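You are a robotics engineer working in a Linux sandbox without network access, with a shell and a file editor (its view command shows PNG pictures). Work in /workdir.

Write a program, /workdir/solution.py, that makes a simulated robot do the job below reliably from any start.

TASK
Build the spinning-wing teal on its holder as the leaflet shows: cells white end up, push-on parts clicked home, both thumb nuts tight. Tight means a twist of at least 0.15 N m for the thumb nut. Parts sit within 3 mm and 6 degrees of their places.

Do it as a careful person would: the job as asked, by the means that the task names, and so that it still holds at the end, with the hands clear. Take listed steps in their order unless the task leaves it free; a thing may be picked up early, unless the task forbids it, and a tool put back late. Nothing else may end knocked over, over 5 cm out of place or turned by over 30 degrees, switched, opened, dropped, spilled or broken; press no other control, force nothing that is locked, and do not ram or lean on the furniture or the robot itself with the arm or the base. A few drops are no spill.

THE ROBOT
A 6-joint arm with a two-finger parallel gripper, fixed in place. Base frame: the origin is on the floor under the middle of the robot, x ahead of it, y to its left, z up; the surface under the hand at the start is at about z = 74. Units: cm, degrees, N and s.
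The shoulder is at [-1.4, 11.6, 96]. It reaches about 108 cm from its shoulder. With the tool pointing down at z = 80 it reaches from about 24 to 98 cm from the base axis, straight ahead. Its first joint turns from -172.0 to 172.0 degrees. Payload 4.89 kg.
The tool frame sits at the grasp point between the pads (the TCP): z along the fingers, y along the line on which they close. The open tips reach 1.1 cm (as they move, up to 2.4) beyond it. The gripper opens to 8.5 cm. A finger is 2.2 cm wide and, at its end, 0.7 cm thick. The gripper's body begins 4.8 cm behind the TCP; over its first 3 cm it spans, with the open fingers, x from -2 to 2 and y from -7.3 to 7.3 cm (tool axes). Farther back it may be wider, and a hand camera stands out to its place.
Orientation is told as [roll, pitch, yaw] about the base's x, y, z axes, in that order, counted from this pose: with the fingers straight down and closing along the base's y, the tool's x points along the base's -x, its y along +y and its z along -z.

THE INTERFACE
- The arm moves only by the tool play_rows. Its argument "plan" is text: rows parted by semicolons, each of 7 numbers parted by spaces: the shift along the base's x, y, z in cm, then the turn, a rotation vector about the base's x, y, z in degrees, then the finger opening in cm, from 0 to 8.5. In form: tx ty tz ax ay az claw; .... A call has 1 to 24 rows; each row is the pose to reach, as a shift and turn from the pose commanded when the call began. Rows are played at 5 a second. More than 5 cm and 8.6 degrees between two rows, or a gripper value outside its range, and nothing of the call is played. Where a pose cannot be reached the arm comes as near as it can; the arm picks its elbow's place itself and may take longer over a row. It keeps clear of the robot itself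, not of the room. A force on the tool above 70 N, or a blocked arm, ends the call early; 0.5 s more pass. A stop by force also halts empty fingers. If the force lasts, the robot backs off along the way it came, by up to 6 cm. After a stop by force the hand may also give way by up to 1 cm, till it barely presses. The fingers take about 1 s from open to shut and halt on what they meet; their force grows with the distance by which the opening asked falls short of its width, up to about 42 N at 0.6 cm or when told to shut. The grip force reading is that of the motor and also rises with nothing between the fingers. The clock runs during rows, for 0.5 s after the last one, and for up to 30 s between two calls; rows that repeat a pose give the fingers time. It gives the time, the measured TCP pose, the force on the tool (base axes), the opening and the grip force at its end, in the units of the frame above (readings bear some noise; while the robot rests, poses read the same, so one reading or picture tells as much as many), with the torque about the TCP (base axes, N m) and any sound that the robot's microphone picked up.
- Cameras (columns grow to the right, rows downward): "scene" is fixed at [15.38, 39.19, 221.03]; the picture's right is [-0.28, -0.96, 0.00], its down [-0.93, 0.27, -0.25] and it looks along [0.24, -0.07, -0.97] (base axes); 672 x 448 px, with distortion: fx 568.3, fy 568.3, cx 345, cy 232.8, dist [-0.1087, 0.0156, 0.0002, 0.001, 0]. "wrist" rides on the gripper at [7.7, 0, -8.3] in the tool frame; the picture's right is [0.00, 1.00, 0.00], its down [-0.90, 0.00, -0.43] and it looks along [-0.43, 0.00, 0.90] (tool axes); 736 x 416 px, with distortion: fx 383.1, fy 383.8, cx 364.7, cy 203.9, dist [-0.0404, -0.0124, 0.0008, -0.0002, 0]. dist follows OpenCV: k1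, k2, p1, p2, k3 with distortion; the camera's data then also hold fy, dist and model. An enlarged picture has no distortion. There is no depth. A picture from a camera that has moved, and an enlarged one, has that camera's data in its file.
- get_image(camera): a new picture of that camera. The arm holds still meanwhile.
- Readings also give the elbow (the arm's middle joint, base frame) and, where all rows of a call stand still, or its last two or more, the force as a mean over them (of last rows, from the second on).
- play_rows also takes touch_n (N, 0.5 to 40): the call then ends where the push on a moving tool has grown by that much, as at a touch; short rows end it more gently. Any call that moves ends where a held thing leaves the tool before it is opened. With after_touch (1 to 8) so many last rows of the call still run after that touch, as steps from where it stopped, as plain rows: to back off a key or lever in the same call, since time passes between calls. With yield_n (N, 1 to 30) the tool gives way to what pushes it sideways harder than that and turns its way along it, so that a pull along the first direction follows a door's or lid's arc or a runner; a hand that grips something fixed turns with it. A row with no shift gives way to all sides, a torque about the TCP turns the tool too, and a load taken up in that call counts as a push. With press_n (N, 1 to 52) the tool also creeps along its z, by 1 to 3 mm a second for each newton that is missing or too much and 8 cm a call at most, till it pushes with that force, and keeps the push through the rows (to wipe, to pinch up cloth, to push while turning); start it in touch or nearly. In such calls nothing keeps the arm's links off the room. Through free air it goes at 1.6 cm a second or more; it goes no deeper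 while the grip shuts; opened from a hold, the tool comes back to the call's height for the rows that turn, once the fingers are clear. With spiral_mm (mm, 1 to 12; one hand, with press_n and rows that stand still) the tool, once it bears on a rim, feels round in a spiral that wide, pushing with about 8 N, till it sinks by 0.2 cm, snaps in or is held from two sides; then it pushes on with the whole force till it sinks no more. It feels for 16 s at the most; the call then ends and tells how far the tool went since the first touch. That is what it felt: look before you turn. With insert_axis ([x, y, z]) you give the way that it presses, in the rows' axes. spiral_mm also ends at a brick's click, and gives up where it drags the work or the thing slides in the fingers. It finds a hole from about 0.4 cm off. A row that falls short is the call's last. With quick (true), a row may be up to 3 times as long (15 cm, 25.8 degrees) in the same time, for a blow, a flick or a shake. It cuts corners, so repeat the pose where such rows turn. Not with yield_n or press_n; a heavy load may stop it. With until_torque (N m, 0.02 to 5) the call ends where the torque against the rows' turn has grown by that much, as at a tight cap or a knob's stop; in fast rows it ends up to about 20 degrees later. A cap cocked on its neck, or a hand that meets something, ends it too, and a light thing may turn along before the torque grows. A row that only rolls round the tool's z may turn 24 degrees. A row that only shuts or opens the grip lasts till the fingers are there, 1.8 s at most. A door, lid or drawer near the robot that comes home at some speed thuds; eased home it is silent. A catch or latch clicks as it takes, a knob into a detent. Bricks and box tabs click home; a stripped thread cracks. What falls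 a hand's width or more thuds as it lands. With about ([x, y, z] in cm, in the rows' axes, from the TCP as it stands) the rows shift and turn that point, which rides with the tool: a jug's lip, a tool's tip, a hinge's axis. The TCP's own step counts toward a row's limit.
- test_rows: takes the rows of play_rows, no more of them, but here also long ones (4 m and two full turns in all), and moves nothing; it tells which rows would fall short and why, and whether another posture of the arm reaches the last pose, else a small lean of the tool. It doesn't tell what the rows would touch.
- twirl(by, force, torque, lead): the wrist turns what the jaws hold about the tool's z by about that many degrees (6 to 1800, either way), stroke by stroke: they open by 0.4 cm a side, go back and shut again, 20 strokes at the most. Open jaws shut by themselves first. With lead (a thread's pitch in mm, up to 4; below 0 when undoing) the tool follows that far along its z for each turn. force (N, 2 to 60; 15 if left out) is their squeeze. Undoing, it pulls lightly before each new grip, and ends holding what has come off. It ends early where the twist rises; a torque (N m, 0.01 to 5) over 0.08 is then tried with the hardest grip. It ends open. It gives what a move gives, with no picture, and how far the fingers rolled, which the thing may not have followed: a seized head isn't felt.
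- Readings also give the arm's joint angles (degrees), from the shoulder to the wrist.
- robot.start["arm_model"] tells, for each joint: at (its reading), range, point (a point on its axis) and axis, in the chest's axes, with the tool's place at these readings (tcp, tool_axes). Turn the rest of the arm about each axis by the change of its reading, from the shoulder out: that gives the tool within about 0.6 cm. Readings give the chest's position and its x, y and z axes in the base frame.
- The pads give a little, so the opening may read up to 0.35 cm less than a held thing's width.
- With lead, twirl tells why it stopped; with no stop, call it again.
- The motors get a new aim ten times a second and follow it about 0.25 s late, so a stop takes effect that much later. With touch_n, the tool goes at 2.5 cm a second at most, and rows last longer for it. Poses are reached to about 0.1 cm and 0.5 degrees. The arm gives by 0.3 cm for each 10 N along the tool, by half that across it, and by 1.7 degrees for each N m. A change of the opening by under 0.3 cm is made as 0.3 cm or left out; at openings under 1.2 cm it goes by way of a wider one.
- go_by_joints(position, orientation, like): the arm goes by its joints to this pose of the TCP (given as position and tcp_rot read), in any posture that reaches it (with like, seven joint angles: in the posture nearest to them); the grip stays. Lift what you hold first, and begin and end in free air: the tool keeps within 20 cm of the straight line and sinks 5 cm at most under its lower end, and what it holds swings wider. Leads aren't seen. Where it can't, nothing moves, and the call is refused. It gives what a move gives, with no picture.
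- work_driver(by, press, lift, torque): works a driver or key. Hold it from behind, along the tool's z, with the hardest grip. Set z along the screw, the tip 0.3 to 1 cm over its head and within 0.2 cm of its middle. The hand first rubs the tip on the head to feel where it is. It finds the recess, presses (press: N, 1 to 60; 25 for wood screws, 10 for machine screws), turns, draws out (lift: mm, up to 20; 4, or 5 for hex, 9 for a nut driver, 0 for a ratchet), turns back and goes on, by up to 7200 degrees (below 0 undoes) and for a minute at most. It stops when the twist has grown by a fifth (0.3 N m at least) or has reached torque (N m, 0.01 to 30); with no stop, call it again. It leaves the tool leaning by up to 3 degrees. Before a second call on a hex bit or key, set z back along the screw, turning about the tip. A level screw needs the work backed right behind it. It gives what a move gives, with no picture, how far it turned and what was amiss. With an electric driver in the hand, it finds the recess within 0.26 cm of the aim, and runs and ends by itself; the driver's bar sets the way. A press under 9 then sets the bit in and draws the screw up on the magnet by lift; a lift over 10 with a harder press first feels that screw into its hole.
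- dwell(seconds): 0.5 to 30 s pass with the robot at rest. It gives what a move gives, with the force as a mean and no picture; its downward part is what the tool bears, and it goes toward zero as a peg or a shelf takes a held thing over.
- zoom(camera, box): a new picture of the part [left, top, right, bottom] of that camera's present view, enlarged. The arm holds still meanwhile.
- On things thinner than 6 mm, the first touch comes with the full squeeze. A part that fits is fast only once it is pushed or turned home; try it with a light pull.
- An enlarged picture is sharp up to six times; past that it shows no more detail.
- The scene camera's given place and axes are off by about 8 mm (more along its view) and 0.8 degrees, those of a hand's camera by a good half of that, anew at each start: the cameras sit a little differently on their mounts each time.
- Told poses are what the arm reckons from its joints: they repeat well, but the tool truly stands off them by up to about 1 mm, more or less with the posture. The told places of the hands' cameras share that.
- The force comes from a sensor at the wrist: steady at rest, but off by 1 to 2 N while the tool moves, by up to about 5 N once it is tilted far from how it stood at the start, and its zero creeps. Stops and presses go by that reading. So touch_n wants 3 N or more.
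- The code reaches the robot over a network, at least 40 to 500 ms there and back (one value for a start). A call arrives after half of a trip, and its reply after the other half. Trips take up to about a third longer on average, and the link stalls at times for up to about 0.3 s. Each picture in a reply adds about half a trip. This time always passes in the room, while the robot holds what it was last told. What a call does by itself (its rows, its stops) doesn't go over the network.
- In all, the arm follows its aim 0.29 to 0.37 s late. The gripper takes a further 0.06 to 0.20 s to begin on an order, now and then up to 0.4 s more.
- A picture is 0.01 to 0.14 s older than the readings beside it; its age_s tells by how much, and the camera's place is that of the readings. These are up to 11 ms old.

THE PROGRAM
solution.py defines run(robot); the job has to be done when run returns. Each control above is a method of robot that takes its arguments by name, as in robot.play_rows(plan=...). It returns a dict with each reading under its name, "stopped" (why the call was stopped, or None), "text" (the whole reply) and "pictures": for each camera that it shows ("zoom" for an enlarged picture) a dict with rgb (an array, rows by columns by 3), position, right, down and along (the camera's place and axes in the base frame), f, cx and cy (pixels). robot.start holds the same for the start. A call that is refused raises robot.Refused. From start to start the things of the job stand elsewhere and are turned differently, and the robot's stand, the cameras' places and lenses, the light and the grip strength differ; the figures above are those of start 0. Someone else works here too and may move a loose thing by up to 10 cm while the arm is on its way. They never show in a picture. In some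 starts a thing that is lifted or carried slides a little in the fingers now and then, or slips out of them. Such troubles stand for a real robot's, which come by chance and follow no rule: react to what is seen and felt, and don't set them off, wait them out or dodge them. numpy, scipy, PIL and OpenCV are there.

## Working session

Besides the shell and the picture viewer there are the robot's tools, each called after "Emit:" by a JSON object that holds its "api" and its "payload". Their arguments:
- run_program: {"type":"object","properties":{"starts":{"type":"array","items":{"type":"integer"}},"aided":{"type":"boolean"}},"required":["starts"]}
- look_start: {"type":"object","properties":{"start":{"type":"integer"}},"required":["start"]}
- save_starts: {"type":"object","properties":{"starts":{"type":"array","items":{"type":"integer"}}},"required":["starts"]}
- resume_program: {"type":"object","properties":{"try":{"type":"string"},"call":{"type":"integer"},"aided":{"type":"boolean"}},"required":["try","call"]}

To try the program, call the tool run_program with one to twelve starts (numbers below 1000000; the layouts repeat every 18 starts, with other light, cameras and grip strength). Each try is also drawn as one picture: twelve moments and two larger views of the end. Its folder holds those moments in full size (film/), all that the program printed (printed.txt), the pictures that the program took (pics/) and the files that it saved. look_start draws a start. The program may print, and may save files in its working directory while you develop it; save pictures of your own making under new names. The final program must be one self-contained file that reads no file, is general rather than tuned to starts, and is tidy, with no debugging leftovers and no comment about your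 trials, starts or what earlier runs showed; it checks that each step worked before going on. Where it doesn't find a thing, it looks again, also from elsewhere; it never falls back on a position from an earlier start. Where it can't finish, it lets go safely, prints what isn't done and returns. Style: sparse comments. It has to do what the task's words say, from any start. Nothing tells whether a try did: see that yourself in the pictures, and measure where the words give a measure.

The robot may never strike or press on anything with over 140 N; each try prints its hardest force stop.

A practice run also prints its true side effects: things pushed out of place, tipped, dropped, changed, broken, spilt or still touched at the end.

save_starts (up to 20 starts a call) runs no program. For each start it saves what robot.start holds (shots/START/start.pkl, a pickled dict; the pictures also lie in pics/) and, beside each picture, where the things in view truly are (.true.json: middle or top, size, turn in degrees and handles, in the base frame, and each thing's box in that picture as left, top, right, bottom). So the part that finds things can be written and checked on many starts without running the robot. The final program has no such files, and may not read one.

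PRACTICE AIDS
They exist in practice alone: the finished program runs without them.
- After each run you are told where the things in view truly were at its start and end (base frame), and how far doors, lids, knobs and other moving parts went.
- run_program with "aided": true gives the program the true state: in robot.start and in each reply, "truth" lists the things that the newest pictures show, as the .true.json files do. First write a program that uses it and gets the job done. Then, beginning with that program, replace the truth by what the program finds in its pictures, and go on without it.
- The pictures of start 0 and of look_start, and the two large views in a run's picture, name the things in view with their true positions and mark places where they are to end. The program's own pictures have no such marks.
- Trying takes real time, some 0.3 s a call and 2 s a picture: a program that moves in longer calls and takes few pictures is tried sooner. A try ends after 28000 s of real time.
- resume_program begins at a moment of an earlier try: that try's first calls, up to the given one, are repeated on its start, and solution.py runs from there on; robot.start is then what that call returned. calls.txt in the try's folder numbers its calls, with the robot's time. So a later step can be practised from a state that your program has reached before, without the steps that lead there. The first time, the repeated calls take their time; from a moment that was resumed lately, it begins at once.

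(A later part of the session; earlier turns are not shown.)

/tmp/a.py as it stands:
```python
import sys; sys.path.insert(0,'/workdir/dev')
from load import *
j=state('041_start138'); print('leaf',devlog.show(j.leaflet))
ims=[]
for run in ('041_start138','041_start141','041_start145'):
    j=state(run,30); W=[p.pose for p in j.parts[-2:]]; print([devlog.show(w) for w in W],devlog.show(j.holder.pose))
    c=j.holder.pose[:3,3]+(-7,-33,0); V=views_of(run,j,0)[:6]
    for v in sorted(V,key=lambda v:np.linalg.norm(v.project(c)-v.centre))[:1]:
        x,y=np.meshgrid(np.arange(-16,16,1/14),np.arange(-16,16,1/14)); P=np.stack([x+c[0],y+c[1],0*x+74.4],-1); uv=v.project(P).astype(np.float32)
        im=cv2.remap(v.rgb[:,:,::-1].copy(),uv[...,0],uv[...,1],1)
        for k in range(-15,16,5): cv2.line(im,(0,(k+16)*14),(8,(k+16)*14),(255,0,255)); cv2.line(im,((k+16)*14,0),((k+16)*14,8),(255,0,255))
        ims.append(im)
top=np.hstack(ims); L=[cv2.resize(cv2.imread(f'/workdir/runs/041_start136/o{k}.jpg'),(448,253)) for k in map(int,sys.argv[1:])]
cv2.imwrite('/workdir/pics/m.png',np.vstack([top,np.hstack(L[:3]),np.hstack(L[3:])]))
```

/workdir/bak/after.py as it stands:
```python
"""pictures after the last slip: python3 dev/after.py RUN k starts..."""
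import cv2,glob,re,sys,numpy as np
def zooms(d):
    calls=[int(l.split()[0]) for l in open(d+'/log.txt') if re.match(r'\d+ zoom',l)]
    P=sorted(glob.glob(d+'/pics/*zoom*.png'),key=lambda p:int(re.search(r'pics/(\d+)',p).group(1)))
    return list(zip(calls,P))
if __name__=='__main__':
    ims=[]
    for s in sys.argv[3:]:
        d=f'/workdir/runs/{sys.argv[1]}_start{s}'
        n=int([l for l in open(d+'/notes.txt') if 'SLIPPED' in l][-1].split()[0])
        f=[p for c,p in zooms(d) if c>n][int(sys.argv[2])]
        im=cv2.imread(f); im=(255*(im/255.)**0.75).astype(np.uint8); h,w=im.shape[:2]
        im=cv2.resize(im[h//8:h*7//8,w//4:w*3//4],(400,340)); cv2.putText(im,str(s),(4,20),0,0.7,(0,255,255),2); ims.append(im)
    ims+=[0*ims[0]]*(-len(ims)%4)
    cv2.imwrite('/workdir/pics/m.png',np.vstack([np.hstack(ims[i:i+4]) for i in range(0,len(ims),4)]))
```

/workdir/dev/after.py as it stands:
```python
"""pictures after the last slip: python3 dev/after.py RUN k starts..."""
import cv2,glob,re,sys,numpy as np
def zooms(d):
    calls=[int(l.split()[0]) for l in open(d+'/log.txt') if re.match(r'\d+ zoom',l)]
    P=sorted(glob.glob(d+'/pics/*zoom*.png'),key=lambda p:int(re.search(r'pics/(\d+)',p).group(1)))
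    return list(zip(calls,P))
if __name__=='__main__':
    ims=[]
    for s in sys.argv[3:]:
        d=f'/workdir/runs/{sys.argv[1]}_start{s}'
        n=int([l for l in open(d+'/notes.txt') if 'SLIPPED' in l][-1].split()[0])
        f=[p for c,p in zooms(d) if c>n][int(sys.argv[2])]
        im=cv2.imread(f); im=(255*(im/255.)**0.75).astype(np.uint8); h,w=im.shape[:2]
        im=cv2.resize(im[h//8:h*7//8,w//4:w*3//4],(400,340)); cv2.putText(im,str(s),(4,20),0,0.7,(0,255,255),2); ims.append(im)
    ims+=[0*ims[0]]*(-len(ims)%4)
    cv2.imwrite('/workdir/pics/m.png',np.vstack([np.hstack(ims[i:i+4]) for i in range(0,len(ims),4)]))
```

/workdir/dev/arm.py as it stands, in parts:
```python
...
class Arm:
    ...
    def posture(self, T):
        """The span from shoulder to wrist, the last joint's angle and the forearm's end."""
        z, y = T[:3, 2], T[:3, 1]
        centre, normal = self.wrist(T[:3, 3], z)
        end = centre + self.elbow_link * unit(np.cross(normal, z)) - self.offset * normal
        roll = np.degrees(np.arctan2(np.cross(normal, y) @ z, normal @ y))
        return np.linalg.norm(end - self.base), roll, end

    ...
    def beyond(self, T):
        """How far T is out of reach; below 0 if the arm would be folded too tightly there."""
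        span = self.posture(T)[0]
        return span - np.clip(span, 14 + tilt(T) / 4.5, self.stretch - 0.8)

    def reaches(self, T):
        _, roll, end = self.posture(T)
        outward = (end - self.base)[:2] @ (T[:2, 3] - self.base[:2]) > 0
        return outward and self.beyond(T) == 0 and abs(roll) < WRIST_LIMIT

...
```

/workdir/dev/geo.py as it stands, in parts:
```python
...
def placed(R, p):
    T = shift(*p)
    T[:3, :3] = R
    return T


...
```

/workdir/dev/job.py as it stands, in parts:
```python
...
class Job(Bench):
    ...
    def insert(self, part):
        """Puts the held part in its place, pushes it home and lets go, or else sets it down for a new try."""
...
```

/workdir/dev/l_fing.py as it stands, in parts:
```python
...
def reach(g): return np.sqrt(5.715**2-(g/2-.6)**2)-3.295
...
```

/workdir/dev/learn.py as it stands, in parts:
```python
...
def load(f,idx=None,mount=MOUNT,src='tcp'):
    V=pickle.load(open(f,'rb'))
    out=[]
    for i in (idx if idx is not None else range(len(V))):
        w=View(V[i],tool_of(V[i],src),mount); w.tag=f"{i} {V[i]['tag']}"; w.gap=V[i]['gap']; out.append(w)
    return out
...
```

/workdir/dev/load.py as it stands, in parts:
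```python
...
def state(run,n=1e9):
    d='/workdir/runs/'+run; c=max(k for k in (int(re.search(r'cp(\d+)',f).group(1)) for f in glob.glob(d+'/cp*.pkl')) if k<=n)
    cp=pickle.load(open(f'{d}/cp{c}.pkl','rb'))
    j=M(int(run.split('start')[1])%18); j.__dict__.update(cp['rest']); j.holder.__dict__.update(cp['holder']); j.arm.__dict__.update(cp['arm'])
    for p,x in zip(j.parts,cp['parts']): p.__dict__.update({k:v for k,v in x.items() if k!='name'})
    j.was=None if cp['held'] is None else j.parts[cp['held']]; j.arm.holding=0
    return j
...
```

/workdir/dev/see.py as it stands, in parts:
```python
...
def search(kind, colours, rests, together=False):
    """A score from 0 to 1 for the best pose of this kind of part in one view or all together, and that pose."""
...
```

```bash
cd /workdir && cat dev/geo.py dev/mock.py dev/devlog.py
```

```text
from collections import namedtuple
from contextlib import suppress
from functools import cached_property, lru_cache
from itertools import islice

import cv2
import numpy as np
from scipy.interpolate import CubicSpline
from scipy.ndimage import maximum_filter
from scipy.spatial import ConvexHull, cKDTree
from scipy.spatial.transform import Rotation

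UP = np.array([0.0, 0.0, 1.0])
TABLE = 74.0
Solid = namedtuple('Solid', 'planes points middle radius paint')


class Trouble(Exception):
    """A step did not work out."""


class Slipped(Trouble):
    """What the fingers held has left them."""


class Stopped(Trouble):
    """The arm has met something on its way."""


def unit(v):
    v = np.asarray(v, float)
    return v / np.maximum(np.linalg.norm(v, axis=-1, keepdims=True), 1e-12)


def shift(x=0.0, y=0.0, z=0.0):
    T = np.eye(4)
    T[:3, 3] = x, y, z
    return T


def placed(R, p):
    T = shift(*p)
    T[:3, :3] = R
    return T


def twist(v):
    return placed(Rotation.from_rotvec(v[3:]).as_matrix(), v[:3])


def turn(axis, deg):
    axis = np.eye(3)['xyz'.index(axis)] if isinstance(axis, str) else unit(axis)
    return twist(np.r_[0, 0, 0, axis * np.radians(deg)])


def inv(T):
    return np.linalg.inv(T)


def apply(T, P):
    return np.asarray(P, float) @ T[:3, :3].T + T[:3, 3]


def rotvec(T):
    return Rotation.from_matrix(T[:3, :3]).as_rotvec(degrees=True)


def heading(v):
    return np.degrees(np.arctan2(v[1], v[0]))


def ring(x, y, z, r, n=20):
    a = 2 * np.pi * np.arange(n) / n
    return np.column_stack([x + r * np.cos(a), y + r * np.sin(a), np.full(n, float(z))])


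def rect(x0, x1, y0, y1, z):
    return np.array([(x0, y0, z), (x1, y0, z), (x1, y1, z), (x0, y1, z)], float)


def mirrored(half, z):
    """A closed outline from its half on the +y side."""
    pts = list(half) + [(x, -y) for x, y in reversed(half) if y != 0]
    return np.array([(x, y, z) for x, y in pts], float)


def box(x0, x1, y0, y1, z0, z1, c=0.0):
    if c == 0:
        return np.vstack([rect(x0, x1, y0, y1, z0), rect(x0, x1, y0, y1, z1)])
    return np.vstack([box(x0, x1, y0 + c, y1 - c, z0 + c, z1 - c), box(x0 + c, x1 - c, y0, y1, z0 + c, z1 - c),
                      box(x0 + c, x1 - c, y0 + c, y1 - c, z0, z1)])


def lathe(x, y, *profile):
    """A round solid from (z, radius) pairs."""
    return np.vstack([ring(x, y, z, r) for z, r in profile])


class Shape:
    """A part as convex solids, with the edges and colours that it shows."""

    def __init__(self):
        self.vertices, self.edges, self.solids, self.patches = np.zeros((0, 3)), [], [], []
        self.samples = {}

    def solid(self, pts, paint=None, edges=True, crease=35.0, floor=-np.inf):
        hull = ConvexHull(pts)
        planes, middle = hull.equations, (pts.min(0) + pts.max(0)) / 2
        self.solids.append(Solid(np.unique(planes.round(6), axis=0), pts, middle,
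                                 np.linalg.norm(pts - middle, axis=1).max(), paint))
        base, self.vertices = len(self.vertices), np.vstack([self.vertices, pts])
        for f, others in enumerate(hull.neighbors if edges else []):
            for k, g in enumerate(others):
                bend = planes[f, :3] @ planes[g, :3]
                i, j = np.delete(hull.simplices[f], k)
                if f < g and bend < 0.9999 and max(pts[i, 2], pts[j, 2]) > floor:
                    self.edges.append((base + i, base + j, *planes[f, :3], *planes[g, :3],
                                       bend > np.cos(np.radians(crease))))
        return self

    def line(self, pts, normal=UP, closed=True):
        base, self.vertices = len(self.vertices), np.vstack([self.vertices, pts])
        for i in range(len(pts) - (not closed)):
            self.edges.append((base + i, base + (i + 1) % len(pts), *normal, *normal, False))
        return self

    def patch(self, pts, paint, normal=UP):
        self.patches.append((pts, paint, np.array(normal)))
        return self

    @cached_property
    def middle(self):
        return (self.vertices.min(0) + self.vertices.max(0)) / 2

    @cached_property
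    def paints(self):
        return sorted({s.paint for s in self.solids if s.paint} | {p[1] for p in self.patches if p[1]})

    @cached_property
    def skin(self):
        """Points along all edges of the solids."""
        out = []
        for solid in self.solids:
            faces = ConvexHull(solid.points).simplices
            out.append(solid.points)
            for a, b in solid.points[np.unique(np.sort(np.vstack([faces[:, :2], faces[:, 1:], faces[:, ::2]])), axis=0)]:
                out.append(np.linspace(a, b, int(np.linalg.norm(b - a) / max(0.35, solid.radius / 8)) + 2)[1:-1])
        P = np.vstack(out)
        return P[np.unique((P / 0.25).round(), axis=0, return_index=True)[1]]

    @cached_property
    def dots(self):
        """For each paint: points spread over the faces that show it, with normals as long as the area they stand for."""
        faces = {paint: [] for paint in self.paints}
        for solid in (s for s in self.solids if s.paint):
            hull = ConvexHull(solid.points)
            faces[solid.paint] += zip(solid.points[hull.simplices], hull.equations[:, :3])
        for pts, paint, normal in (p for p in self.patches if p[1]):
            faces[paint] += [(np.array([pts.mean(0), a, b]), normal) for a, b in zip(pts, np.roll(pts, 1, 0))]
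        rng, out = np.random.default_rng(0), {}
        for paint in faces:
            corners, normals = (np.array(k) for k in zip(*faces[paint]))
            areas = np.linalg.norm(np.cross(corners[:, 1] - corners[:, 0], corners[:, 2] - corners[:, 0]), axis=1) / 2
            n = 400 // len(faces)
            k = np.searchsorted(areas.cumsum(), (np.arange(n) + 0.5) / n * areas.sum())
            P = (rng.dirichlet([1, 1, 1], n)[:, None] @ corners[k])[:, 0]
            bare = [not self.within(p[None], 0) for p in P + 0.05 * normals[k]]
            out[paint] = P[bare], normals[k][bare] * areas.sum() / n
        return out

    @cached_property
    def radius(self):
        return np.linalg.norm(self.vertices - self.middle, axis=1).max()

    def within(self, P, margin):
        P = P[np.linalg.norm(P - self.middle, axis=1) < self.radius + margin]
        for planes, _, middle, radius, _ in self.solids if len(P) else ():
            near = P[np.linalg.norm(P - middle, axis=1) < radius + margin]
            if ((near @ planes[:, :3].T + planes[:, 3]).max(1) < margin).any():
                return True
        return False

    def sampled(self, step):
        if step not in self.samples:
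            E = np.array(self.edges, float)
            ends = E[:, :2].astype(int)
            length = np.linalg.norm(self.vertices[ends[:, 1]] - self.vertices[ends[:, 0]], axis=1)
            count = np.maximum(1, np.round(length / step)).astype(int)
            e = np.repeat(np.arange(len(E)), count)
            t = np.concatenate([(np.arange(n) + 0.5) / n for n in count])
            self.samples[step] = (ends[e], t[:, None], E[e, 2:5], E[e, 5:8], E[e, 8] > 0,
                                  np.minimum(1.0, length / count / step)[e])
        return self.samples[step]

    def hides(self, eye, P, margin=-0.02):
        hidden = np.zeros(len(P), bool)
        sight = unit(P - eye)
        for planes, _, middle, radius, _ in self.solids:
            k = np.flatnonzero(np.linalg.norm(np.cross(sight, middle - eye), axis=1) < radius + abs(margin))
            a = P[k] @ planes[:, :3].T + planes[:, 3] - margin
            b = planes[:, :3] @ eye + planes[:, 3] - margin
            with np.errstate(divide='ignore', invalid='ignore'):
                s = a / (a - b)
            enter = np.where((a > 0) & (b <= 0), s, 0).max(1)
            leave = np.where((a <= 0) & (b > 0), s, 1).min(1)
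            hidden[k] |= (enter < leave) & ~((a > 0) & (b > 0)).any(1)
        return hidden

    def visible(self, eye, step):
        """Points, directions and weights of the edges that show from eye."""
        ends, t, n1, n2, smooth, weight = self.sampled(step)
        a, b = self.vertices[ends[:, 0]], self.vertices[ends[:, 1]]
        P = a + t * (b - a)
        sight = unit(eye - P)
        f1, f2 = (sight * n1).sum(1), (sight * n2).sum(1)
        k = np.flatnonzero(np.where(smooth, f1 * f2 < 0, np.maximum(f1, f2) > 0.1))
        k = k[~self.hides(eye, P[k])]
        return P[k], unit(b - a)[k], weight[k]


def collides(shape, pose, others, margin):
    """Whether the shape comes within margin of any of the other shapes, given with their poses."""
    for other, at in others:
        T = inv(at) @ pose
        if np.linalg.norm(apply(T, shape.middle) - other.middle) < shape.radius + other.radius + margin:
            if other.within(apply(T, shape.skin), margin) or shape.within(apply(inv(T), other.skin), margin):
                return True
    return False


def lowest(shape, pose):
    return (shape.vertices @ pose[2, :3]).min() + pose[2, 3]


class View:
    """A picture without distortion, with the pose of the tool that carried the camera."""

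    def __init__(self, pic, tool, mount, blockers=()):
        self.rgb, self.f, self.centre = pic['rgb'], pic['f'], np.array([pic['cx'], pic['cy']])
        self.tool, self.mount, self.blockers = tool, mount, list(blockers)
        self.size = np.array(self.rgb.shape[1::-1])
        self.tone = cv2.GaussianBlur(np.sqrt(self.rgb.astype(np.float32) / 255 + 0.02), (0, 0), 0.9)

    @property
    def camera(self):
        return self.tool @ self.mount

    def project(self, P):
        Q = apply(inv(self.camera), P)
        return self.f * Q[..., :2] / np.maximum(Q[..., 2:], 0.5) + self.centre

    def on_plane(self, uv, z):
        uv = np.asarray(uv, float)
        C = self.camera
        ray = np.concatenate([(uv - self.centre) / self.f, np.ones(uv.shape[:-1] + (1,))], -1) @ C[:3, :3].T
        return C[:3, 3] + ray * (z - C[2, 3]) / np.minimum(ray[..., 2:], -1e-3)

    def at(self, image, P):
        """The image's values where these points show, and 0 for those out of view."""
        uv = np.clip(np.rint(self.project(P)), -1, self.size).astype(int) + 1
        return np.pad(image, 1)[uv[..., 1], uv[..., 0]]

    def grain(self, blur):
        """Each pixel's edge direction as a complex number of twice its angle and of size 0 to 1."""
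        slope = cv2.Sobel(self.tone, -1, 1, 0) + 1j * cv2.Sobel(self.tone, -1, 0, 1)
        square = (slope ** 2).sum(2)
        x, y, size = (cv2.GaussianBlur(k, (0, 0), max(blur, 0.5)) for k in (square.real, square.imag, abs(square)))
        return (x + 1j * y) / (size + 0.02 / max(blur, 1))

    def outline(self, shape, pose, step):
        """The shape's edge points in view: own frame, pixel, normal in the picture, weight, pixels per cm."""
        eye = self.camera[:3, 3]
        P, D, w = shape.visible(apply(inv(pose), eye), step)
        W = apply(pose, P)
        uv = self.project(W)
        scale = self.f / np.linalg.norm(W - eye, axis=1)
        d = (self.project(apply(pose, P + 0.01 * D)) - uv) * 100
        ok = ((uv > 5) & (uv < self.size - 6)).all(1) & (np.linalg.norm(d, axis=1) > 0.25 * scale)
        for other, at in self.blockers:
            if other is not shape:
                ok[ok] = ~other.hides(apply(inv(at), eye), apply(inv(at), W[ok]), 0.05)
        return P[ok], uv[ok], unit(d[ok])[:, ::-1] * [1, -1], w[ok], scale[ok]

    def edges_near(self, uv, normal, reach):
        """For each point, the offset along its normal (pixels) and the strength of the likeliest edge."""
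        n = int(np.ceil(reach)) + 2
        offs = np.arange(-n, n + 1, dtype=float)
        along = normal[:, ::-1] * [1, -1]
        profile = 0
        for side in (-2, 0, 2):
            xy = ((uv + side * along)[:, None] + offs[:, None] * normal[:, None]).astype(np.float32)
            profile = profile + cv2.remap(self.tone, xy[..., 0], xy[..., 1], cv2.INTER_LINEAR,
                                          borderMode=cv2.BORDER_REPLICATE) / 3
        g = np.linalg.norm(profile[:, 2:] - profile[:, :-2], axis=2)
        mid, offs = g[:, 1:-1], offs[2:-2]
        peak = (mid >= g[:, :-2]) & (mid >= g[:, 2:])
        best = (peak * np.minimum(mid, 0.15) * np.exp(-(offs / reach) ** 2)).argmax(1)
        i = np.arange(len(uv))
        lo, top, hi = g[i, best], g[i, best + 1], g[i, best + 2]
        sub = np.clip(0.5 * (hi - lo) / np.maximum(2 * top - lo - hi, 1e-6), -0.5, 0.5)
        return offs[best] + sub, top * peak[i, best]


def hull_line(radii, z, n=64):
    """A smooth symmetric outline from radii at even angles, nose to tail."""
    a = np.linspace(0, np.pi, len(radii))
    t = np.linspace(-np.pi, np.pi, n, endpoint=False)
    r = CubicSpline(a, radii, bc_type='clamped')(abs(t))
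    return np.column_stack([2.4 * r * np.cos(t), r * np.sin(t), np.full(n, float(z))])
"""offline run of the planning with true poses: python3 mock.py [-r SEED] layouts"""
from t3 import *
import job, bench, devlog
HOLD={0:(61.8,19),1:(66.8,24),2:(61.8,29),3:(66.8,29),4:(61.8,19),5:(56.8,19),6:(66.8,9),7:(66.8,14),8:(51.8,19),9:(61.8,19),10:(56.8,14),11:(66.8,24),12:(56.8,14),13:(51.8,9),14:(61.8,24),15:(51.8,14),16:(56.8,19),17:(61.8,24)}
job.note=bench.note=lambda *a,**k:None
class MArm(Arm):
    def play(s,poses,claws=None,**o):
        j=s.job; s.rows+=len(poses)
        for T,c in zip(poses,claws or [s.claw]*len(poses)):
            s.claw=c; s.gap=j.grip.width if j.held else max(c,j.want) ; s.aim=T.copy(); s.pose=T.copy()
            sp,roll,_=s.posture(T)
            if sp>s.stretch-0.3 or abs(roll)>174: j.say('REACH')
            if not j.contact:
                for p in [*j.parts,j.holder]:
                    if p.pose is None or p is j.held or p is j.target: continue
                    if s.hits(T,s.gap,[(p.shape,p.pose)],0.02) and lowest(BODY,T)>TABLE+.6: j.say('HAND~'+p.name)
                    if j.held and collides(j.held.shape,T@j.grasp,[(p.shape,p.pose)],0.02): j.say(j.held.name+'~'+p.name)
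                if s.hits(T,s.gap,[(LEAFLET,j.leaflet)],-0.3): j.say('HAND~'+('table' if lowest(BODY,T)<TABLE+.6 else 'leaflet'))
                if j.held and collides(j.held.shape,T@j.grasp,[(LEAFLET,j.leaflet)],0.3): j.say(j.held.name+'~leaflet')
        return True
class M(Job):
    def __init__(s,i,rng=None):
        r=R(); r.Refused=KeyError; r.start=pickle.load(open(f'/workdir/shots/{i}/start.pkl','rb'))
        Bench.__init__(s,MArm(r),[Part(*t) for t in STEPS]); s.arm.job=s; s.arm.rows=0; s.duck=None; s.log=[]; s.contact=False; s.target=None; s.want=0; s.i=i; s.rng=rng
    def say(s,t):
        if not s.log or s.log[-1]!=t: s.log.append(t)
    def survey(s):
        W=world(s.i); x,y=HOLD[s.i]; s.holder.pose=shift(x,y,74)@turn('z',180)
        L=[t for t in truth(s.i) if t['name']=='leaflet']
        s.leaflet=shift(L[0]['centre'][0]-9.65,L[0]['centre'][1],74) if L else shift(*eval(open('/workdir/dev/leaf.txt').read())[s.i],74)
        if s.rng: W=[W[k] for k in s.rng.permutation(len(W))]
        for p in s.parts: k=next(n for n,w in enumerate(W) if w[0] is p.kind); p.pose=W.pop(k)[1]
        s.rack=np.mean([apply(p.pose,p.shape.middle) for p in s.parts[-2:]],0)
        if s.rng:
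            for p in s.parts[:-2]:
                for _ in range(20):
                    d=s.rng.uniform(-7,7,2); T=spun(p.shape,shift(*d)@p.pose,s.rng.uniform(-180,180) if p.shape.radius<8 else 0); c=apply(T,p.shape.middle)
                    if c[0]>40 and np.hypot(c[0]-6,c[1])<103 and abs(c[:2]-s.rack[:2]).max()>13 and not collides(p.shape,T,s.others(p),2.0): p.pose=T; break
        g=np.stack(np.meshgrid(np.arange(42,76,2.0),np.arange(-20,62,2.0)),-1).reshape(-1,2)
        P=np.vstack([apply(T,sh.skin)[:,:2] for sh,T in s.others()])
        s.bare=g[(np.linalg.norm(g[:,None]-P,axis=2).min(1)>5)&(abs(g-s.rack[:2]).max(1)>16)]
    def look(s,*a): return None
    def locate(s,p): return True
    def tell_ends(s,p): p.sorted=True
    def inspect(s,p):
        c=apply(p.pose,p.shape.middle)
        for yaw in (0,80*np.sign(c[1]-s.holder.pose[1,3])): s.overlook(c,18+1.5*p.shape.radius,28,yaw)
        return True
    def measure_belly(s):
        for lean in (0,24): s.overlook(apply(s.duck,(-1,0,4)),30,lean)
    def see_held(s,v): return True
    def seat_of(s,p,v): return s.duck@p.seat
    def pick(s,p,g):
        s.target,s.want=p,g.width; r=Job.pick(s,p,g); s.target,s.want=None,0
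        s.say(p.kind.name[:4]+('%d'%tilt(s.arm.aim) if tilt(s.arm.aim)>1 else '')); return r
    def put_down(s,pose):
        p=s.held; s.travel(raised(pose,2.0)@inv(s.grasp)); s.arm.line(pose@inv(s.grasp)); s.say('>%d@%d,%d'%(tilt(s.arm.aim),*pose[:2,3])); s.target=p; s.let_go(); s.target=None; s.inspect(p)
    def insert(s,p):
        seat=s.align(p,shift()); s.contact=True; s.arm.line(seat@inv(s.grasp)); s.let_go(); s.contact=False; p.built=True; s.arm.clicks=9
if __name__=='__main__':
    a=sys.argv[1:]; seed=None
    if a[0]=='-r': seed=int(a[1]); a=a[2:]
    for i in map(int,a):
        t=time.time(); j=M(i,None if seed is None else np.random.default_rng(seed*100+i))
        try: j.build()
        except Trouble as e: j.say('TROUBLE '+str(e))
        print(i,'%ds'%(time.time()-t),j.arm.rows,' '.join(j.log).replace(' >','>'),flush=True)
import pickle, os, numpy as np, cv2, traceback
from scipy.spatial.transform import Rotation
L=None
SKIP=('text','pictures','truth','elbow','chest position','chest axes',"joints allow a turn about the tool's z of",'joint angles')
class Logged:
    def __init__(s, robot, n=0):
        s._r=robot; s.Refused=robot.Refused; s.start=robot.start; s.n=n; s.texts={}; s._f=open('log.txt','w'); s.notes=open('notes.txt','w'); s.k=0
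    def __getattr__(s,name):
        def f(**k):
            r=getattr(s._r,name)(**k); s.n+=1; s.texts[s.n]=r.get('text')
            a={x:(y if x!='plan' else '%d rows last %s'%(y.count(';')+1,' '.join('%g'%round(float(v),2) for v in y.split(';')[-1].split()))) for x,y in k.items()}
            extra={x:y for x,y in r.items() if x not in SKIP and 'times;' not in x and y is not None}
            print(s.n,name,*[f'{x}={y}' for x,y in a.items()],'->',' '.join(f'{x[:8]}={y}' for x,y in extra.items()),file=s._f,flush=True)
            return r
        return f
def show(x):
    if isinstance(x,np.ndarray) and x.shape==(4,4):
        return '<%s|%s>'%(' '.join('%.2f'%v for v in x[:3,3]),' '.join('%.1f'%v for v in Rotation.from_matrix(x[:3,:3]).as_rotvec(degrees=True)))
    if isinstance(x,np.ndarray): return '['+' '.join('%.2f'%v for v in x.ravel())+']'
    if isinstance(x,(float,np.floating)): return '%.2f'%x
    return str(x)[:90]
def note(*a,view=None,items=()):
    t=' '.join(map(show,a))
    if L is None: print(t); return
    if view is not None:
        L.k+=1; t+=' #%d'%L.k
        im=(255*(view.rgb[:,:,::-1]/255.)**0.75).astype(np.uint8).copy()
        for sh,T in items:
            for p in view.outline(sh,T,0.1)[1]: im[int(round(p[1])),int(round(p[0]))]=(255,0,255)
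        cv2.putText(im,'%d %s %s'%(L.k,a[0],show(a[1])),(4,16),0,0.55,(0,255,255),1); cv2.imwrite('o%d.jpg'%L.k,im,[1,93])
        from kinds import KINDS
        names={id(k.shape):n for n,k in KINDS.items()}
        pickle.dump(dict(rgb=view.rgb,f=view.f,cx=view.centre[0],cy=view.centre[1],tool=view.tool,mount=view.mount,gap=L.job.arm.gap,
            blockers=[(names[id(s)],T) for s,T in view.blockers if id(s) in names],items=[(names.get(id(s)),T) for s,T in items]),open('v%d.pkl'%L.k,'wb'))
    print(L.n,t,file=L.notes,flush=True); print('#',t,file=L._f,flush=True)
def checkpoint(job,name):
    if L is None: return
    arm={k:v for k,v in job.arm.__dict__.items() if k not in('robot','reply','follow')}
    P=lambda p:{k:v for k,v in p.__dict__.items() if k not in('kind','shape','seat')}
    rest={k:v for k,v in job.__dict__.items() if k not in('arm','parts','holder','held','pick')}
    pickle.dump(dict(arm=arm,parts=[P(p) for p in job.parts],holder=P(job.holder),held=job.parts.index(job.held) if job.held else None,rest=rest,n=L.n),open('cp%d.pkl'%L.n,'wb'))
    print(L.n,'== CP',name,file=L.notes,flush=True)
def add_drops(job,p):
    """practice only: opens the fingers at a random moment of a carry, to try the recovery"""
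    from geo import Slipped
    from arm import apart
    arm=job.arm; rng=np.random.default_rng(int(abs(job.arm.lens['rgb'].astype(int).sum()))); follow,pick=arm.follow,job.pick; fresh=[False]; count={}
    def npick(*a):
        r=pick(*a); fresh[0]=r; return r
    def nfollow(path,claw=None,step=4.0):
        if job.held and fresh[0]:
            fresh[0]=False
            if rng.random()<p and count.get(job.held.name,0)<2:
                count[job.held.name]=count.get(job.held.name,0)+1
                poses=[E for A,B in zip(path,path[1:]) if max(apart(A,B))>1e-3 for E in arm.steps(A,B,step,8.3)]+[path[-1]]*2
                k=int(rng.integers(0,min(len(poses)-2,21)+1)); poses=poses[:k+3]
                note('DROP',job.held.name,k,poses[min(k+1,len(poses)-1)][:3,3]-job.duck[:3,3])
                arm.play(poses,[0.]*k+[min(8.5,arm.holding+2)]*(len(poses)-k)); arm.sync()
                raise Slipped()
        return follow(path,claw,step)
    arm.follow,job.pick=nfollow,npick
def session(robot,Job,go):
    """runs go(job); a start that is a resumed one loads /workdir/dev/resume.txt's checkpoint"""
    global L
    resumed=robot.start['time_s']>0.5
    if resumed:
        cp=pickle.load(open(open('/workdir/dev/resume.txt').read().strip(),'rb')); L=Logged(robot,cp['n'])
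        L.start=pickle.load(open('/workdir/shots/0/start.pkl','rb')); job=Job(L)
        job.arm.__dict__.update(cp['arm']); job.__dict__.update(cp['rest']); job.holder.__dict__.update(cp['holder']); job.arm.reply=robot.start
        for p,d in zip(job.parts,cp['parts']): p.__dict__.update({k:v for k,v in d.items() if k!='name'})
        job.held=None if cp['held'] is None else job.parts[cp['held']]
    else: L=Logged(robot); job=Job(L)
    L.job=job
    if os.path.exists('/workdir/dev/drops.txt'): add_drops(job,float(open('/workdir/dev/drops.txt').read()))
    try: go(job)
    except Exception as e:
        note('EXC',repr(e)); print(traceback.format_exc()[-700:])
    finally: pickle.dump(L.texts,open('texts.pkl','wb'))
```

```bash
cd /workdir && grep -n "receiver" runs/041_start136/notes.txt | grep -v "spot\|try" | cut -c1-130 | awk 'NR%3==0' | head -30; python3 /tmp/a.py 132 133 134 144 145 146
```

```text
77:135 locate receiver 0.92 <-0.01 -0.01 0.05|-0.0 -0.1 -0.0> #29
80:140 SLIPPED receiver <37.17 29.25 84.40|-20.7 178.8 -0.5> None None
85:152 trace receiver 0.00 None #31
88:159 trace receiver 0.34 <67.23 -6.69 78.07|-3.4 -28.8 -13.2> #34
91:165 inspect receiver 0.42 <68.49 -4.61 75.81|111.0 3.0 -30.5> #36
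110:201 trace receiver 0.49 <66.95 -8.52 77.62|-16.2 138.7 67.3> #39
113:205 flat receiver 0.00 None
116:207 inspect receiver 0.64 <67.76 -4.56 75.37|96.8 16.3 -22.1> #44
126:231 locate receiver 0.00 <-0.02 0.12 -0.87|2.5 -5.4 -0.8> #51
131:242 trace receiver 0.39 <49.85 -0.33 73.37|50.2 -33.6 141.3> #54
134:248 inspect receiver 0.26 <52.70 -2.65 73.69|33.3 -30.5 -162.3> #56
137:255 trace receiver 0.48 <51.74 -3.51 74.63|-37.9 -64.4 -102.8> #59
140:261 inspect receiver 0.29 <50.90 -1.16 77.81|154.3 5.9 23.0> #61
159:297 trace receiver 0.62 <51.67 0.96 73.42|37.8 -35.4 66.8> #64
162:301 flat receiver 0.00 None
165:303 inspect receiver 0.32 <51.36 0.84 73.56|37.7 -28.1 55.6> #69
168:310 trace receiver 0.44 <51.19 -1.19 75.42|22.7 0.0 58.5> #72
171:316 inspect receiver 0.38 <52.78 0.64 74.40|52.7 78.1 -146.1> #74
174:323 trace receiver 0.34 <52.74 0.10 80.60|-31.4 -17.1 -42.4> #77
177:329 inspect receiver 0.55 <51.59 0.97 75.45|57.9 -91.8 72.4> #79
180:331 locate receiver 0.41 <0.00 0.01 0.00|-1.9 0.6 0.3> #82
185:342 trace receiver 0.63 <50.49 -3.01 74.38|-67.5 -55.8 -95.4> #85
188:348 inspect receiver 0.37 <49.87 -2.50 74.08|-71.0 -58.3 -116.0> #87
191:355 trace receiver 0.43 <50.63 0.31 77.03|116.6 -66.9 47.1> #90
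194:361 inspect receiver 0.43 <51.11 -3.29 75.41|17.8 126.8 111.7> #92
213:397 trace receiver 0.53 <51.57 1.35 74.47|70.1 0.2 8.6> #95
216:401 flat receiver 0.00 None
219:403 inspect receiver 0.31 <51.53 1.51 74.27|75.4 5.0 4.0> #100
222:410 trace receiver 0.44 <52.31 -2.84 77.24|-34.7 -127.0 -46.2> #103
225:416 inspect receiver 0.30 <50.89 -1.14 77.81|155.2 3.1 27.6> #105
leaf <73.71 11.94 73.97|0.0 0.0 10.0>
['<55.16 -11.17 76.02|0.0 -0.0 89.9>', '<44.91 -11.35 76.02|0.0 -0.0 93.5>'] <56.71 13.94 73.97|0.1 0.2 179.9>
['<50.79 -10.10 76.03|0.0 0.0 88.2>', '<39.72 -10.07 76.03|-0.0 0.0 90.5>'] <51.87 14.01 74.07|0.1 -0.1 -179.9>
['<65.32 -1.06 76.03|-0.0 -0.0 89.8>', '<54.08 -1.20 76.03|-0.0 -0.0 91.2>'] <66.78 24.09 73.99|0.2 0.0 180.0>
```

View /workdir/pics/m.png

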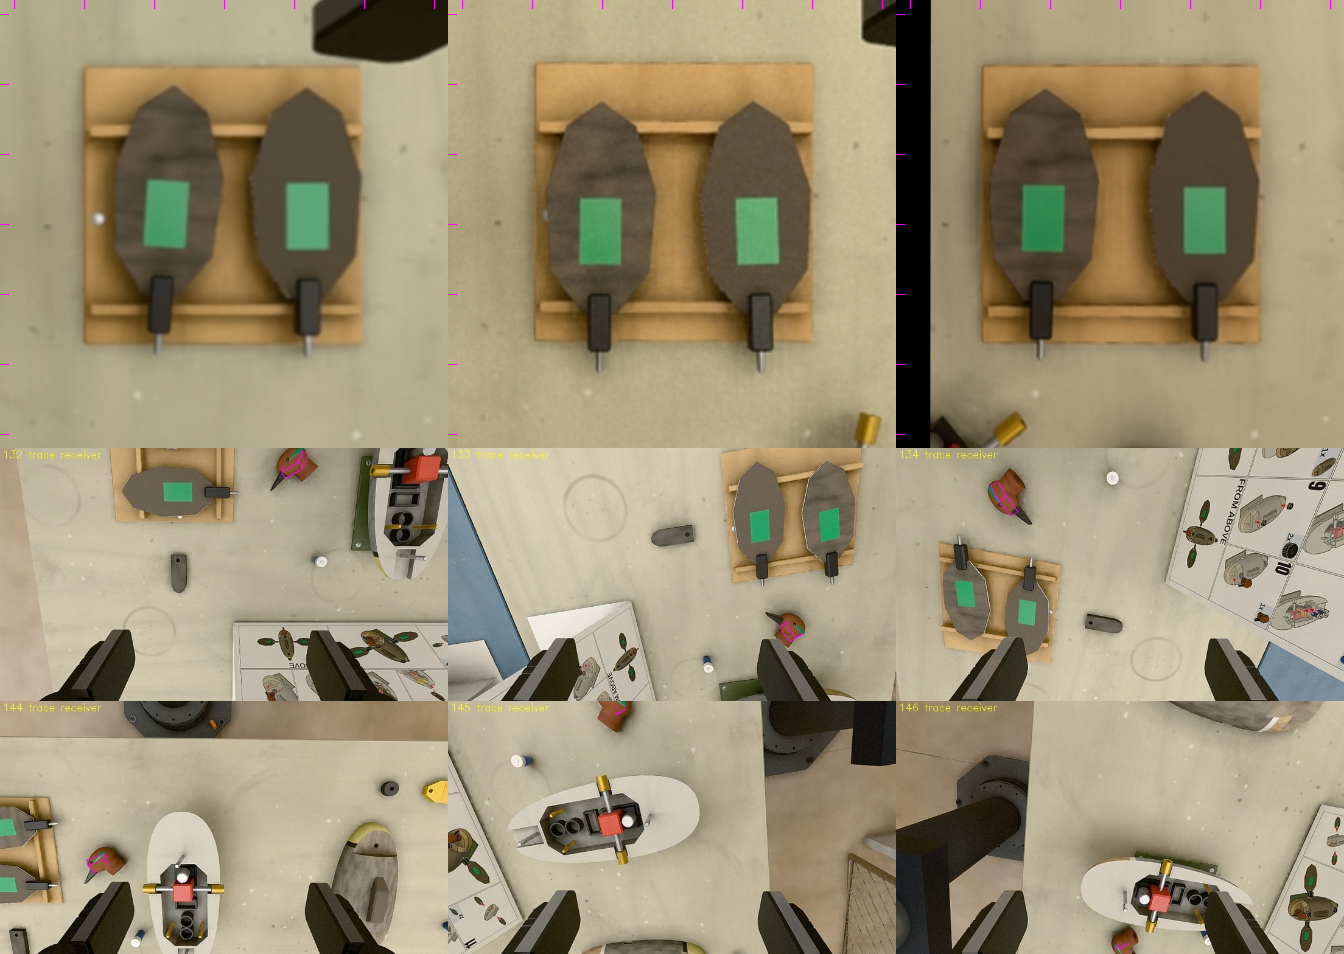

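```bash
cd /workdir && python3 - <<'E'
import json,glob
f=glob.glob('shots/0/pics/*scene*.true.json')[0]
d=json.load(open(f)); d=d if isinstance(d,list) else d.get('things',d)
for t in d:
    if any(w in t['name'] for w in ('rack','leaf','table')): print(t)
print([t['name'] for t in d])
E
ls runs/041_start136 | grep -v "^[ov][0-9]\|^cp"; grep -n "joint 3\|robot's body" runs/041_start14[34]/log.txt | cut -c1-420 | head; sed -n 70,82p runs/041_start136/notes.txt | cut -c1-150
```

```text
['battery cell', 'battery cell', 'teal tail', 'back shell', 'belly shell', 'wing motor', 'battery bridge', 'remote receiver', 'thumb nut', 'thumb nut', 'teal head', 'decoy wing', 'decoy wing']
calls.txt
film
film.png
log.txt
notes.txt
pics
printed.txt
solution.py
texts.pkl
runs/041_start143/log.txt:698:473 play_rows plan=16 rows last -23.16 7.64 -3.06 -5.58 -6.66 79.86 8.5 -> time_s=1317.4 position=[23.49, 34.29, 104.79] tcp_rot=[0.6, -2.2, -6.6] contact_=[-0.8, -0.3, 0.1] ft_torqu=[0.04, -0.08, 0.02] finger_g=8.48 grip_for=0.1 out of r=row 14 (row 14: the arm would meet the robot's body; short by 1.8 cm and 6.0 degrees)
runs/041_start143/log.txt:728:492 play_rows plan=9 rows last -4.94 12.88 2.35 -4.19 -11.51 39.85 8.5 -> time_s=1384.7 position=[63.83, 54.1, 108.42] tcp_rot=[-0.8, 13.9, -8.0] contact_=[-1.1, -0.2, 0.4] ft_torqu=[0.03, -0.11, 0.01] finger_g=8.48 grip_for=0.1 out of r=row 7 (row 7: joint 3 at its end (1 is at the shoulder); short by 0.6 cm and 2.0 degrees)
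runs/041_start143/log.txt:730:493 play_rows plan=6 rows last 0 0 5 -0 -0 0 8.5 -> time_s=1386.0 position=[63.8, 53.98, 108.8] tcp_rot=[-0.6, 13.9, -8.0] contact_=[-0.9, 0.0, -0.2] ft_torqu=[0.0, -0.07, 0.0] finger_g=8.52 grip_for=0.1 out of r=row 1 (row 1: joint 3 at its end (1 is at the shoulder); short by 0.6 cm and 0.0 degrees)
runs/041_start143/log.txt:926:627 play_rows plan=16 rows last -24.37 8.79 -3.23 -5.58 -6.66 79.86 8.5 -> time_s=1844.1 position=[21.65, 35.49, 104.58] tcp_rot=[0.3, -2.5, -4.5] contact_=[-0.8, -0.2, 0.0] ft_torqu=[0.04, -0.09, 0.03] finger_g=8.48 grip_for=0.0 out of r=row 14 (row 14: the arm would meet the robot's body; short by 1.3 cm and 4.0 degrees)
runs/041_start143/log.txt:928:629 play_rows plan=20 rows last 8.3 -9.89 0 -0 0 80 8.5 -> time_s=1846.2 position=[21.85, 35.44, 104.57] tcp_rot=[0.3, -2.4, -3.3] contact_=[-0.8, -0.2, 0.1] ft_torqu=[0.02, -0.07, 0.02] finger_g=8.48 grip_for=0.0 out of r=row 1 (row 1: the arm would meet the robot's body; short by 0.6 cm and 3.0 degrees)
runs/041_start143/log.txt:930:630 play_rows plan=6 rows last 0 0 5 -0 0 -0 8.5 -> time_s=1847.5 position=[21.85, 35.44, 104.57] tcp_rot=[0.3, -2.4, -3.3] contact_=[-1.4, -0.4, 0.2] ft_torqu=[0.05, -0.16, 0.02] finger_g=8.48 grip_for=0.2 out of r=row 1 (row 1: the arm would meet the robot's body; short by 1.0 cm and 0.0 degrees)
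runs/041_start143/log.txt:1065:724 play_rows plan=24 rows last -40.66 22.55 29 -3.44 -3.98 28.06 8.5 -> time_s=2170.8 position=[7.7, 16.57, 134.89] tcp_rot=[2.5, 0.8, -43.3] contact_=[-0.6, -0.6, -0.7] ft_torqu=[0.08, -0.05, 0.02] finger_g=8.48 grip_for=0.1 out of r=row 23 (row 23: the arm would meet the robot's body; short by 1.5 cm and 2.0 degrees)
runs/041_start143/log.txt:1067:725 play_rows plan=6 rows last 0 0 5 -0 0 0 8.5 -> time_s=2172.2 position=[7.72, 16.58, 134.88] tcp_rot=[2.3, 0.9, -43.3] contact_=[-0.7, -0.3, -0.5] ft_torqu=[0.05, -0.07, 0.01] finger_g=8.48 grip_for=0.1 out of r=row 1 (row 1: the arm would meet the robot's body; short by 1.0 cm and 0.0 degrees)
runs/041_start143/log.txt:1265:861 play_rows plan=16 rows last -22.94 2.41 -1.44 -5.58 -6.66 79.86 8.5 -> time_s=2654.7 position=[26.47, 29.86, 106.46] tcp_rot=[1.8, -1.5, -17.2] contact_=[-0.3, -0.8, -0.4] ft_torqu=[0.1, 0.02, 0.05] finger_g=8.48 grip_for=0.1 out of r=row 12 (row 12: the arm would meet the robot's body; short by 1.6 cm and 6.0 degrees)
runs/041_start143/log.txt:1268:862 play_rows plan=2 rows last 0 0 2 0 0 0 8.5 -> time_s=2656.0 position=[26.45, 29.86, 106.91] tcp_rot=[1.8, -1.5, -17.2] contact_=[-0.6, -0.9, -0.8] ft_torqu=[0.09, -0.04, 0.02] finger_g=8.52 grip_for=0.1 out of r=row 1 (row 1: the arm would meet the robot's body; short by 1.6 cm and 0.0 degrees)
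123 mark 0.79 <-0.00 -0.04 0.00|-0.0 0.1 -0.1> #25
125 touch <-0.01 0.05 0.13|0.0 0.0 -0.1> 5 [0.00 0.10 0.30] None
126 push 24 <0.03 -0.01 0.02|-0.1 -0.1 -0.0> [-3.10 1.70 -0.70] snap
130 placed wing motor 0.83 <0.02 -0.02 0.03|-0.1 -0.0 -0.0> #26
130 == CP receiver
132 locate receiver 0.62 <-0.01 0.04 0.09|0.0 0.0 -0.0> #27
133 ends -0.61 <37.37 22.86 74.60|-94.7 48.5 94.7> #28
135 locate receiver 0.92 <-0.01 -0.01 0.05|-0.0 -0.1 -0.0> #29
138 pick receiver 0.01 <0.02 -0.00 0.01|0.2 0.1 0.2> [-0.30 -0.50 0.60]
139 DROP receiver 11 [-17.42 14.78 6.35]
140 SLIPPED receiver <37.17 29.25 84.40|-20.7 178.8 -0.5> None None
141 == CP receiver
143 spot receiver 0.00 None
```

```bash
cd /workdir && awk '$1>=700 && $1<=726' runs/041_start143/notes.txt | grep -v " try " | cut -c1-140 | tail -12; sed -n 1055,1066p runs/041_start143/log.txt | cut -c1-200; grep -h "joint angles\|position" runs/041_start143/log.txt | head -0; python3 - <<'E'
import sys; sys.path.insert(0,'/workdir/dev')
from load import *
import pickle
T=pickle.load(open('/workdir/runs/041_start143/texts.pkl','rb'))
for k in (473,492,627,861): print(k,[l for l in T[k].split('\n') if 'joint angles' in l or l.startswith('position') or 'elbow' in l])
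j=state('041_start143',400); a=j.arm
print(a.base,a.stretch,a.upper,a.fore,a.offset,a.length,a.elbow_link)
for p,r in (((63.83,54.1,108.42),(-0.8,13.9,-8)),((23.49,34.29,104.79),(0.6,-2.2,-6.6)),((21.65,35.49,104.58),(.3,-2.5,-4.5)),((26.47,29.86,106.46),(1.8,-1.5,-17.2))):
    E=placed(Rotation.from_euler('xyz',r,degrees=True).as_matrix(),p)@DOWN; print(a.posture(E),a.beyond(E),a.reaches(E))
s=pickle.load(open('/workdir/shots/17/start.pkl','rb')); print(s['arm_model']['range'], s['chest position'])
E
```

```text
700 spot head 0.83 <71.55 -7.70 75.74|29.0 -112.6 -107.8>
700 spot front thumb nut 0.91 <41.89 46.64 73.99|-0.0 0.0 -1.3>
700 spot rear thumb nut 0.87 <81.87 57.46 73.99|-0.0 0.0 1.4>
700 spot back shell 0.37 <64.57 44.51 74.01|0.0 0.0 169.4>
708 spot back shell 0.38 <66.84 44.47 74.00|0.0 0.0 178.0>
708 spot back shell 0.38 <66.84 44.47 74.00|0.0 0.0 178.0>
716 spot back shell 0.38 <66.84 44.47 74.00|0.0 0.0 178.0>
716 spot back shell 0.38 <66.84 44.47 74.00|0.0 0.0 178.0>
723 trace back shell 0.17 <31.11 -6.81 86.22|57.2 66.3 -87.2> #173
723 trace back shell 0.17 <31.11 -6.81 86.22|57.2 66.3 -87.2> #174
723 trace back shell 0.17 <31.11 -6.81 86.22|57.2 66.3 -87.2> #175
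724 STOPPED <7.70 16.57 134.89|66.4 167.1 4.1> None
717 play_rows plan=10 rows last 12.79 -18 -1.06 0 -4 0 8.5 -> time_s=2146.1 position=[45.24, -14.06, 108.2] tcp_rot=[-0.2, 13.7, 0.0] contact_=[-1.3, 0.1, 0.3] mean for=[-0.84, -0.62, 0.03] ft_torqu=[
718 zoom camera=wrist box=[40, 0, 693, 369] -> 
719 play_rows plan=17 rows last 1.58 -6.71 -0.67 5.58 -6.66 79.86 8.5 -> time_s=2151.3 position=[46.81, -20.75, 107.54] tcp_rot=[0.2, 5.4, 79.8] contact_=[-1.1, -0.4, 0.0] mean for=[-1.33, -0.68, 0.2]
720 zoom camera=wrist box=[47, 0, 680, 358] -> 
721 play_rows plan=24 rows last 0.3 11.2 0 2.38 -2.15 -132.18 8.5 -> time_s=2157.9 position=[47.06, -9.52, 107.56] tcp_rot=[1.3, 3.4, -52.0] contact_=[-0.8, -0.3, -0.2] ft_torqu=[0.05, -0.1, 0.01] fin
722 play_rows plan=7 rows last -0.3 2.22 0 1.36 2.18 -27.79 8.5 -> time_s=2160.5 position=[46.73, -7.35, 107.55] tcp_rot=[0.1, 5.4, -79.9] contact_=[-0.5, -0.5, -0.6] mean for=[-0.77, -0.32, -0.78] ft
723 zoom camera=wrist box=[48, 0, 681, 358] -> 
# trace back shell 0.17 <31.11 -6.81 86.22|57.2 66.3 -87.2> #173
# trace back shell 0.17 <31.11 -6.81 86.22|57.2 66.3 -87.2> #174
# trace back shell 0.17 <31.11 -6.81 86.22|57.2 66.3 -87.2> #175
724 play_rows plan=24 rows last -40.66 22.55 29 -3.44 -3.98 28.06 8.5 -> time_s=2170.8 position=[7.7, 16.57, 134.89] tcp_rot=[2.5, 0.8, -43.3] contact_=[-0.6, -0.6, -0.7] ft_torqu=[0.08, -0.05, 0.02] 
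# STOPPED <7.70 16.57 134.89|66.4 167.1 4.1> None
473 ['position: [23.49, 34.29, 104.79]', 'joint angles: [43.5, -17.7, 0.0, 119.3, 103.5, 91.3, 50.0]', 'elbow: [-3.9, -8.4, 136.51]']
492 ['position: [63.83, 54.1, 108.42]', 'joint angles: [30.8, 60.5, 0.0, 3.9, 53.0, 82.0, 37.9]', 'elbow: [37.4, 19.61, 116.89]']
627 ['position: [21.65, 35.49, 104.58]', 'joint angles: [47.2, -17.0, 0.0, 119.1, 103.9, 91.8, 51.6]', 'elbow: [-2.92, -8.59, 136.61]']
861 ['position: [26.47, 29.86, 106.46]', 'joint angles: [33.9, -22.5, 0.0, 119.8, 99.7, 90.0, 51.0]', 'elbow: [-7.9, -8.51, 135.3]']
[5.980e+00 1.000e-02 9.598e+01] 81.70544681630628 42.504312951053635 39.20113386525264 13.400738999999998 24.205364000000003 10.004013
(np.float64(81.66717998169794), np.float64(37.93973044354601), array([ 68.08501228,  37.09238717, 133.89295685])) 0.7617331653916608 False
(np.float64(41.43979935031043), np.float64(50.00624071671601), array([ 24.49189689,  17.53972967, 128.64917846])) 0.0 True
(np.float64(41.54130881851722), np.float64(51.59928809695596), array([ 23.60710941,  19.00128804, 128.44992964])) 0.0 True
(np.float64(41.06999093364961), np.float64(51.00969715948873), array([ 24.79861859,  12.62412326, 130.23620592])) 0.0 True
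[[-170.0, 170.0], [-95.0, 112.0], [0.0, 0.0], [2.0, 164.0], [-66.0, 273.0], [-170.0, 170.0], [-175.0, 175.0]] [-0.01, -0.01, 96.01]
```

```bash
cd /workdir && sed -n 722,731p runs/041_start143/log.txt | cut -c1-210; grep -n "^49[12]\b" runs/041_start143/calls.txt | cut -c1-900
```

```text
# flat back shell 0.29 <62.31 46.20 74.00|-0.0 0.0 173.2>
490 play_rows plan=23 rows last 4.33 7.72 1.66 -11.54 31.71 -117.2 8.5 -> time_s=1377.7 position=[68.65, 41.76, 106.18] tcp_rot=[-2.8, 25.5, -46.9] contact_=[-0.3, 0.1, -0.2] mean for=[-0.29, 0.22, -0.43] ft_to
491 zoom camera=wrist box=[51, 10, 677, 364] -> 
# inspect back shell 0.35 <64.84 46.36 80.13|125.0 -3.0 -6.5> #125
# inspect back shell 0.35 <64.84 46.36 80.13|125.0 -3.0 -6.5> #126
# inspect back shell 0.35 <64.84 46.36 80.13|125.0 -3.0 -6.5> #127
492 play_rows plan=9 rows last -4.94 12.88 2.35 -4.19 -11.51 39.85 8.5 -> time_s=1384.7 position=[63.83, 54.1, 108.42] tcp_rot=[-0.8, 13.9, -8.0] contact_=[-1.1, -0.2, 0.4] ft_torqu=[0.03, -0.11, 0.01] finger_g
# STOPPED <63.83 54.10 108.42|-11.4 -165.7 -0.3> None
493 play_rows plan=6 rows last 0 0 5 -0 -0 0 8.5 -> time_s=1386.0 position=[63.8, 53.98, 108.8] tcp_rot=[-0.6, 13.9, -8.0] contact_=[-0.9, 0.0, -0.2] ft_torqu=[0.0, -0.07, 0.0] finger_g=8.52 grip_for=0.1 out of
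494 play_rows plan=6 rows last -6.66 2.02 -0.57 0 -8.43 7.88 8.5 -> time_s=1388.4 position=[57.1, 56.02, 108.23] tcp_rot=[0.0, 5.4, -0.3] contact_=[-1.2, -0.2, 0.2] mean for=[-0.84, -0.12, -0.18] ft_torqu=[0.03
491:491 1378.2 s zoom
492:492 1384.7 s play_rows
```

```bash
cd /workdir && python3 - <<'E'
import pickle,glob,re,numpy as np
A=[];B=[]
for f in glob.glob('runs/0[34]*/texts.pkl'):
    for k,t in pickle.load(open(f,'rb')).items():
        m=t and re.search(r'joint angles: \[(.*?)\]',t)
        if m:
            q=[float(x) for x in m.group(1).split(',')]
            (B if 'out of reach' in t else A).append(q)
            if 'out of reach' in t and '041_start143' not in f: print(f[5:17],k,q[:5],re.search('out of reach.*',t).group(0)[:90])
A=np.array(A)
for lo in range(-60,80,15):
    s=A[(A[:,0]>=lo)&(A[:,0]<lo+15)]
    if len(s): print(lo,len(s),s[:,1].min(),(s[:,1]<-12).sum(), s[s[:,1].argmin()][3])
E
```

```text
041_start144 372 [-65.8, -68.0, 0.0, 131.3, 64.4] out of reach, approached as far as the arm can: row 22 (row 22: the arm would meet the rob
030_start26/ 192 [-6.6, 48.3, 0.0, 155.6, 255.6] out of reach, approached as far as the arm can: row 7 (row 7: the arm would meet the robot
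036_start118 388 [-27.6, -36.5, 0.0, 158.7, 124.0] out of reach, approached as far as the arm can: row 9 (row 9: the arm would meet the robot
030_start49/ 28 [1.5, -7.0, 0.0, 159.5, 175.6] out of reach, approached as far as the arm can: row 17 (row 17: the arm would meet the rob
030_start49/ 30 [40.3, 52.1, 0.0, 151.1, 257.3] out of reach, approached as far as the arm can: row 12 (row 12: the arm would meet the rob
030_start49/ 32 [40.2, 52.0, 0.0, 151.1, 257.1] out of reach, approached as far as the arm can: row 1 (row 1: the arm would meet the robot
030_start49/ 33 [40.2, 52.0, 0.0, 151.1, 257.1] out of reach, approached as far as the arm can: row 3 (row 3: the arm would meet the robot
030_start49/ 35 [39.9, 50.7, 0.0, 154.8, 259.5] out of reach, approached as far as the arm can: row 3 (row 3: the arm would meet the robot
-60 144 -42.0 6 118.1
-45 502 -61.7 6 131.8
-30 2046 -31.4 48 102.8
-15 4583 -42.0 72 129.1
0 10127 -35.6 33 158.4
15 2062 -22.8 2 122.1
30 1514 -8.6 0 108.4
45 530 -0.8 0 123.6
60 23 29.8 0 145.4
```

```bash
cd /workdir && for s in 135 138 141 140; do grep "inspect" runs/041_start$s/notes.txt | tail -2 | cut -c1-120; done
```

```text
105 inspect receiver 0.72 <61.62 17.37 80.86|0.7 97.4 150.6> #21
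105 inspect receiver 0.72 <61.62 17.37 80.86|0.7 97.4 150.6> #22
687 inspect right wing 0.74 <59.60 3.68 74.88|0.6 -2.2 25.2> #128
687 inspect right wing 0.74 <59.60 3.68 74.88|0.6 -2.2 25.2> #129
178 inspect front cell 0.57 <53.50 11.58 79.49|-2.2 0.7 161.2> #39
178 inspect front cell 0.57 <53.50 11.58 79.49|-2.2 0.7 161.2> #40
857 inspect head 0.88 <68.80 2.88 75.59|-14.5 110.6 -117.3> #169
857 inspect head 0.88 <68.80 2.88 75.59|-14.5 110.6 -117.3> #170
```

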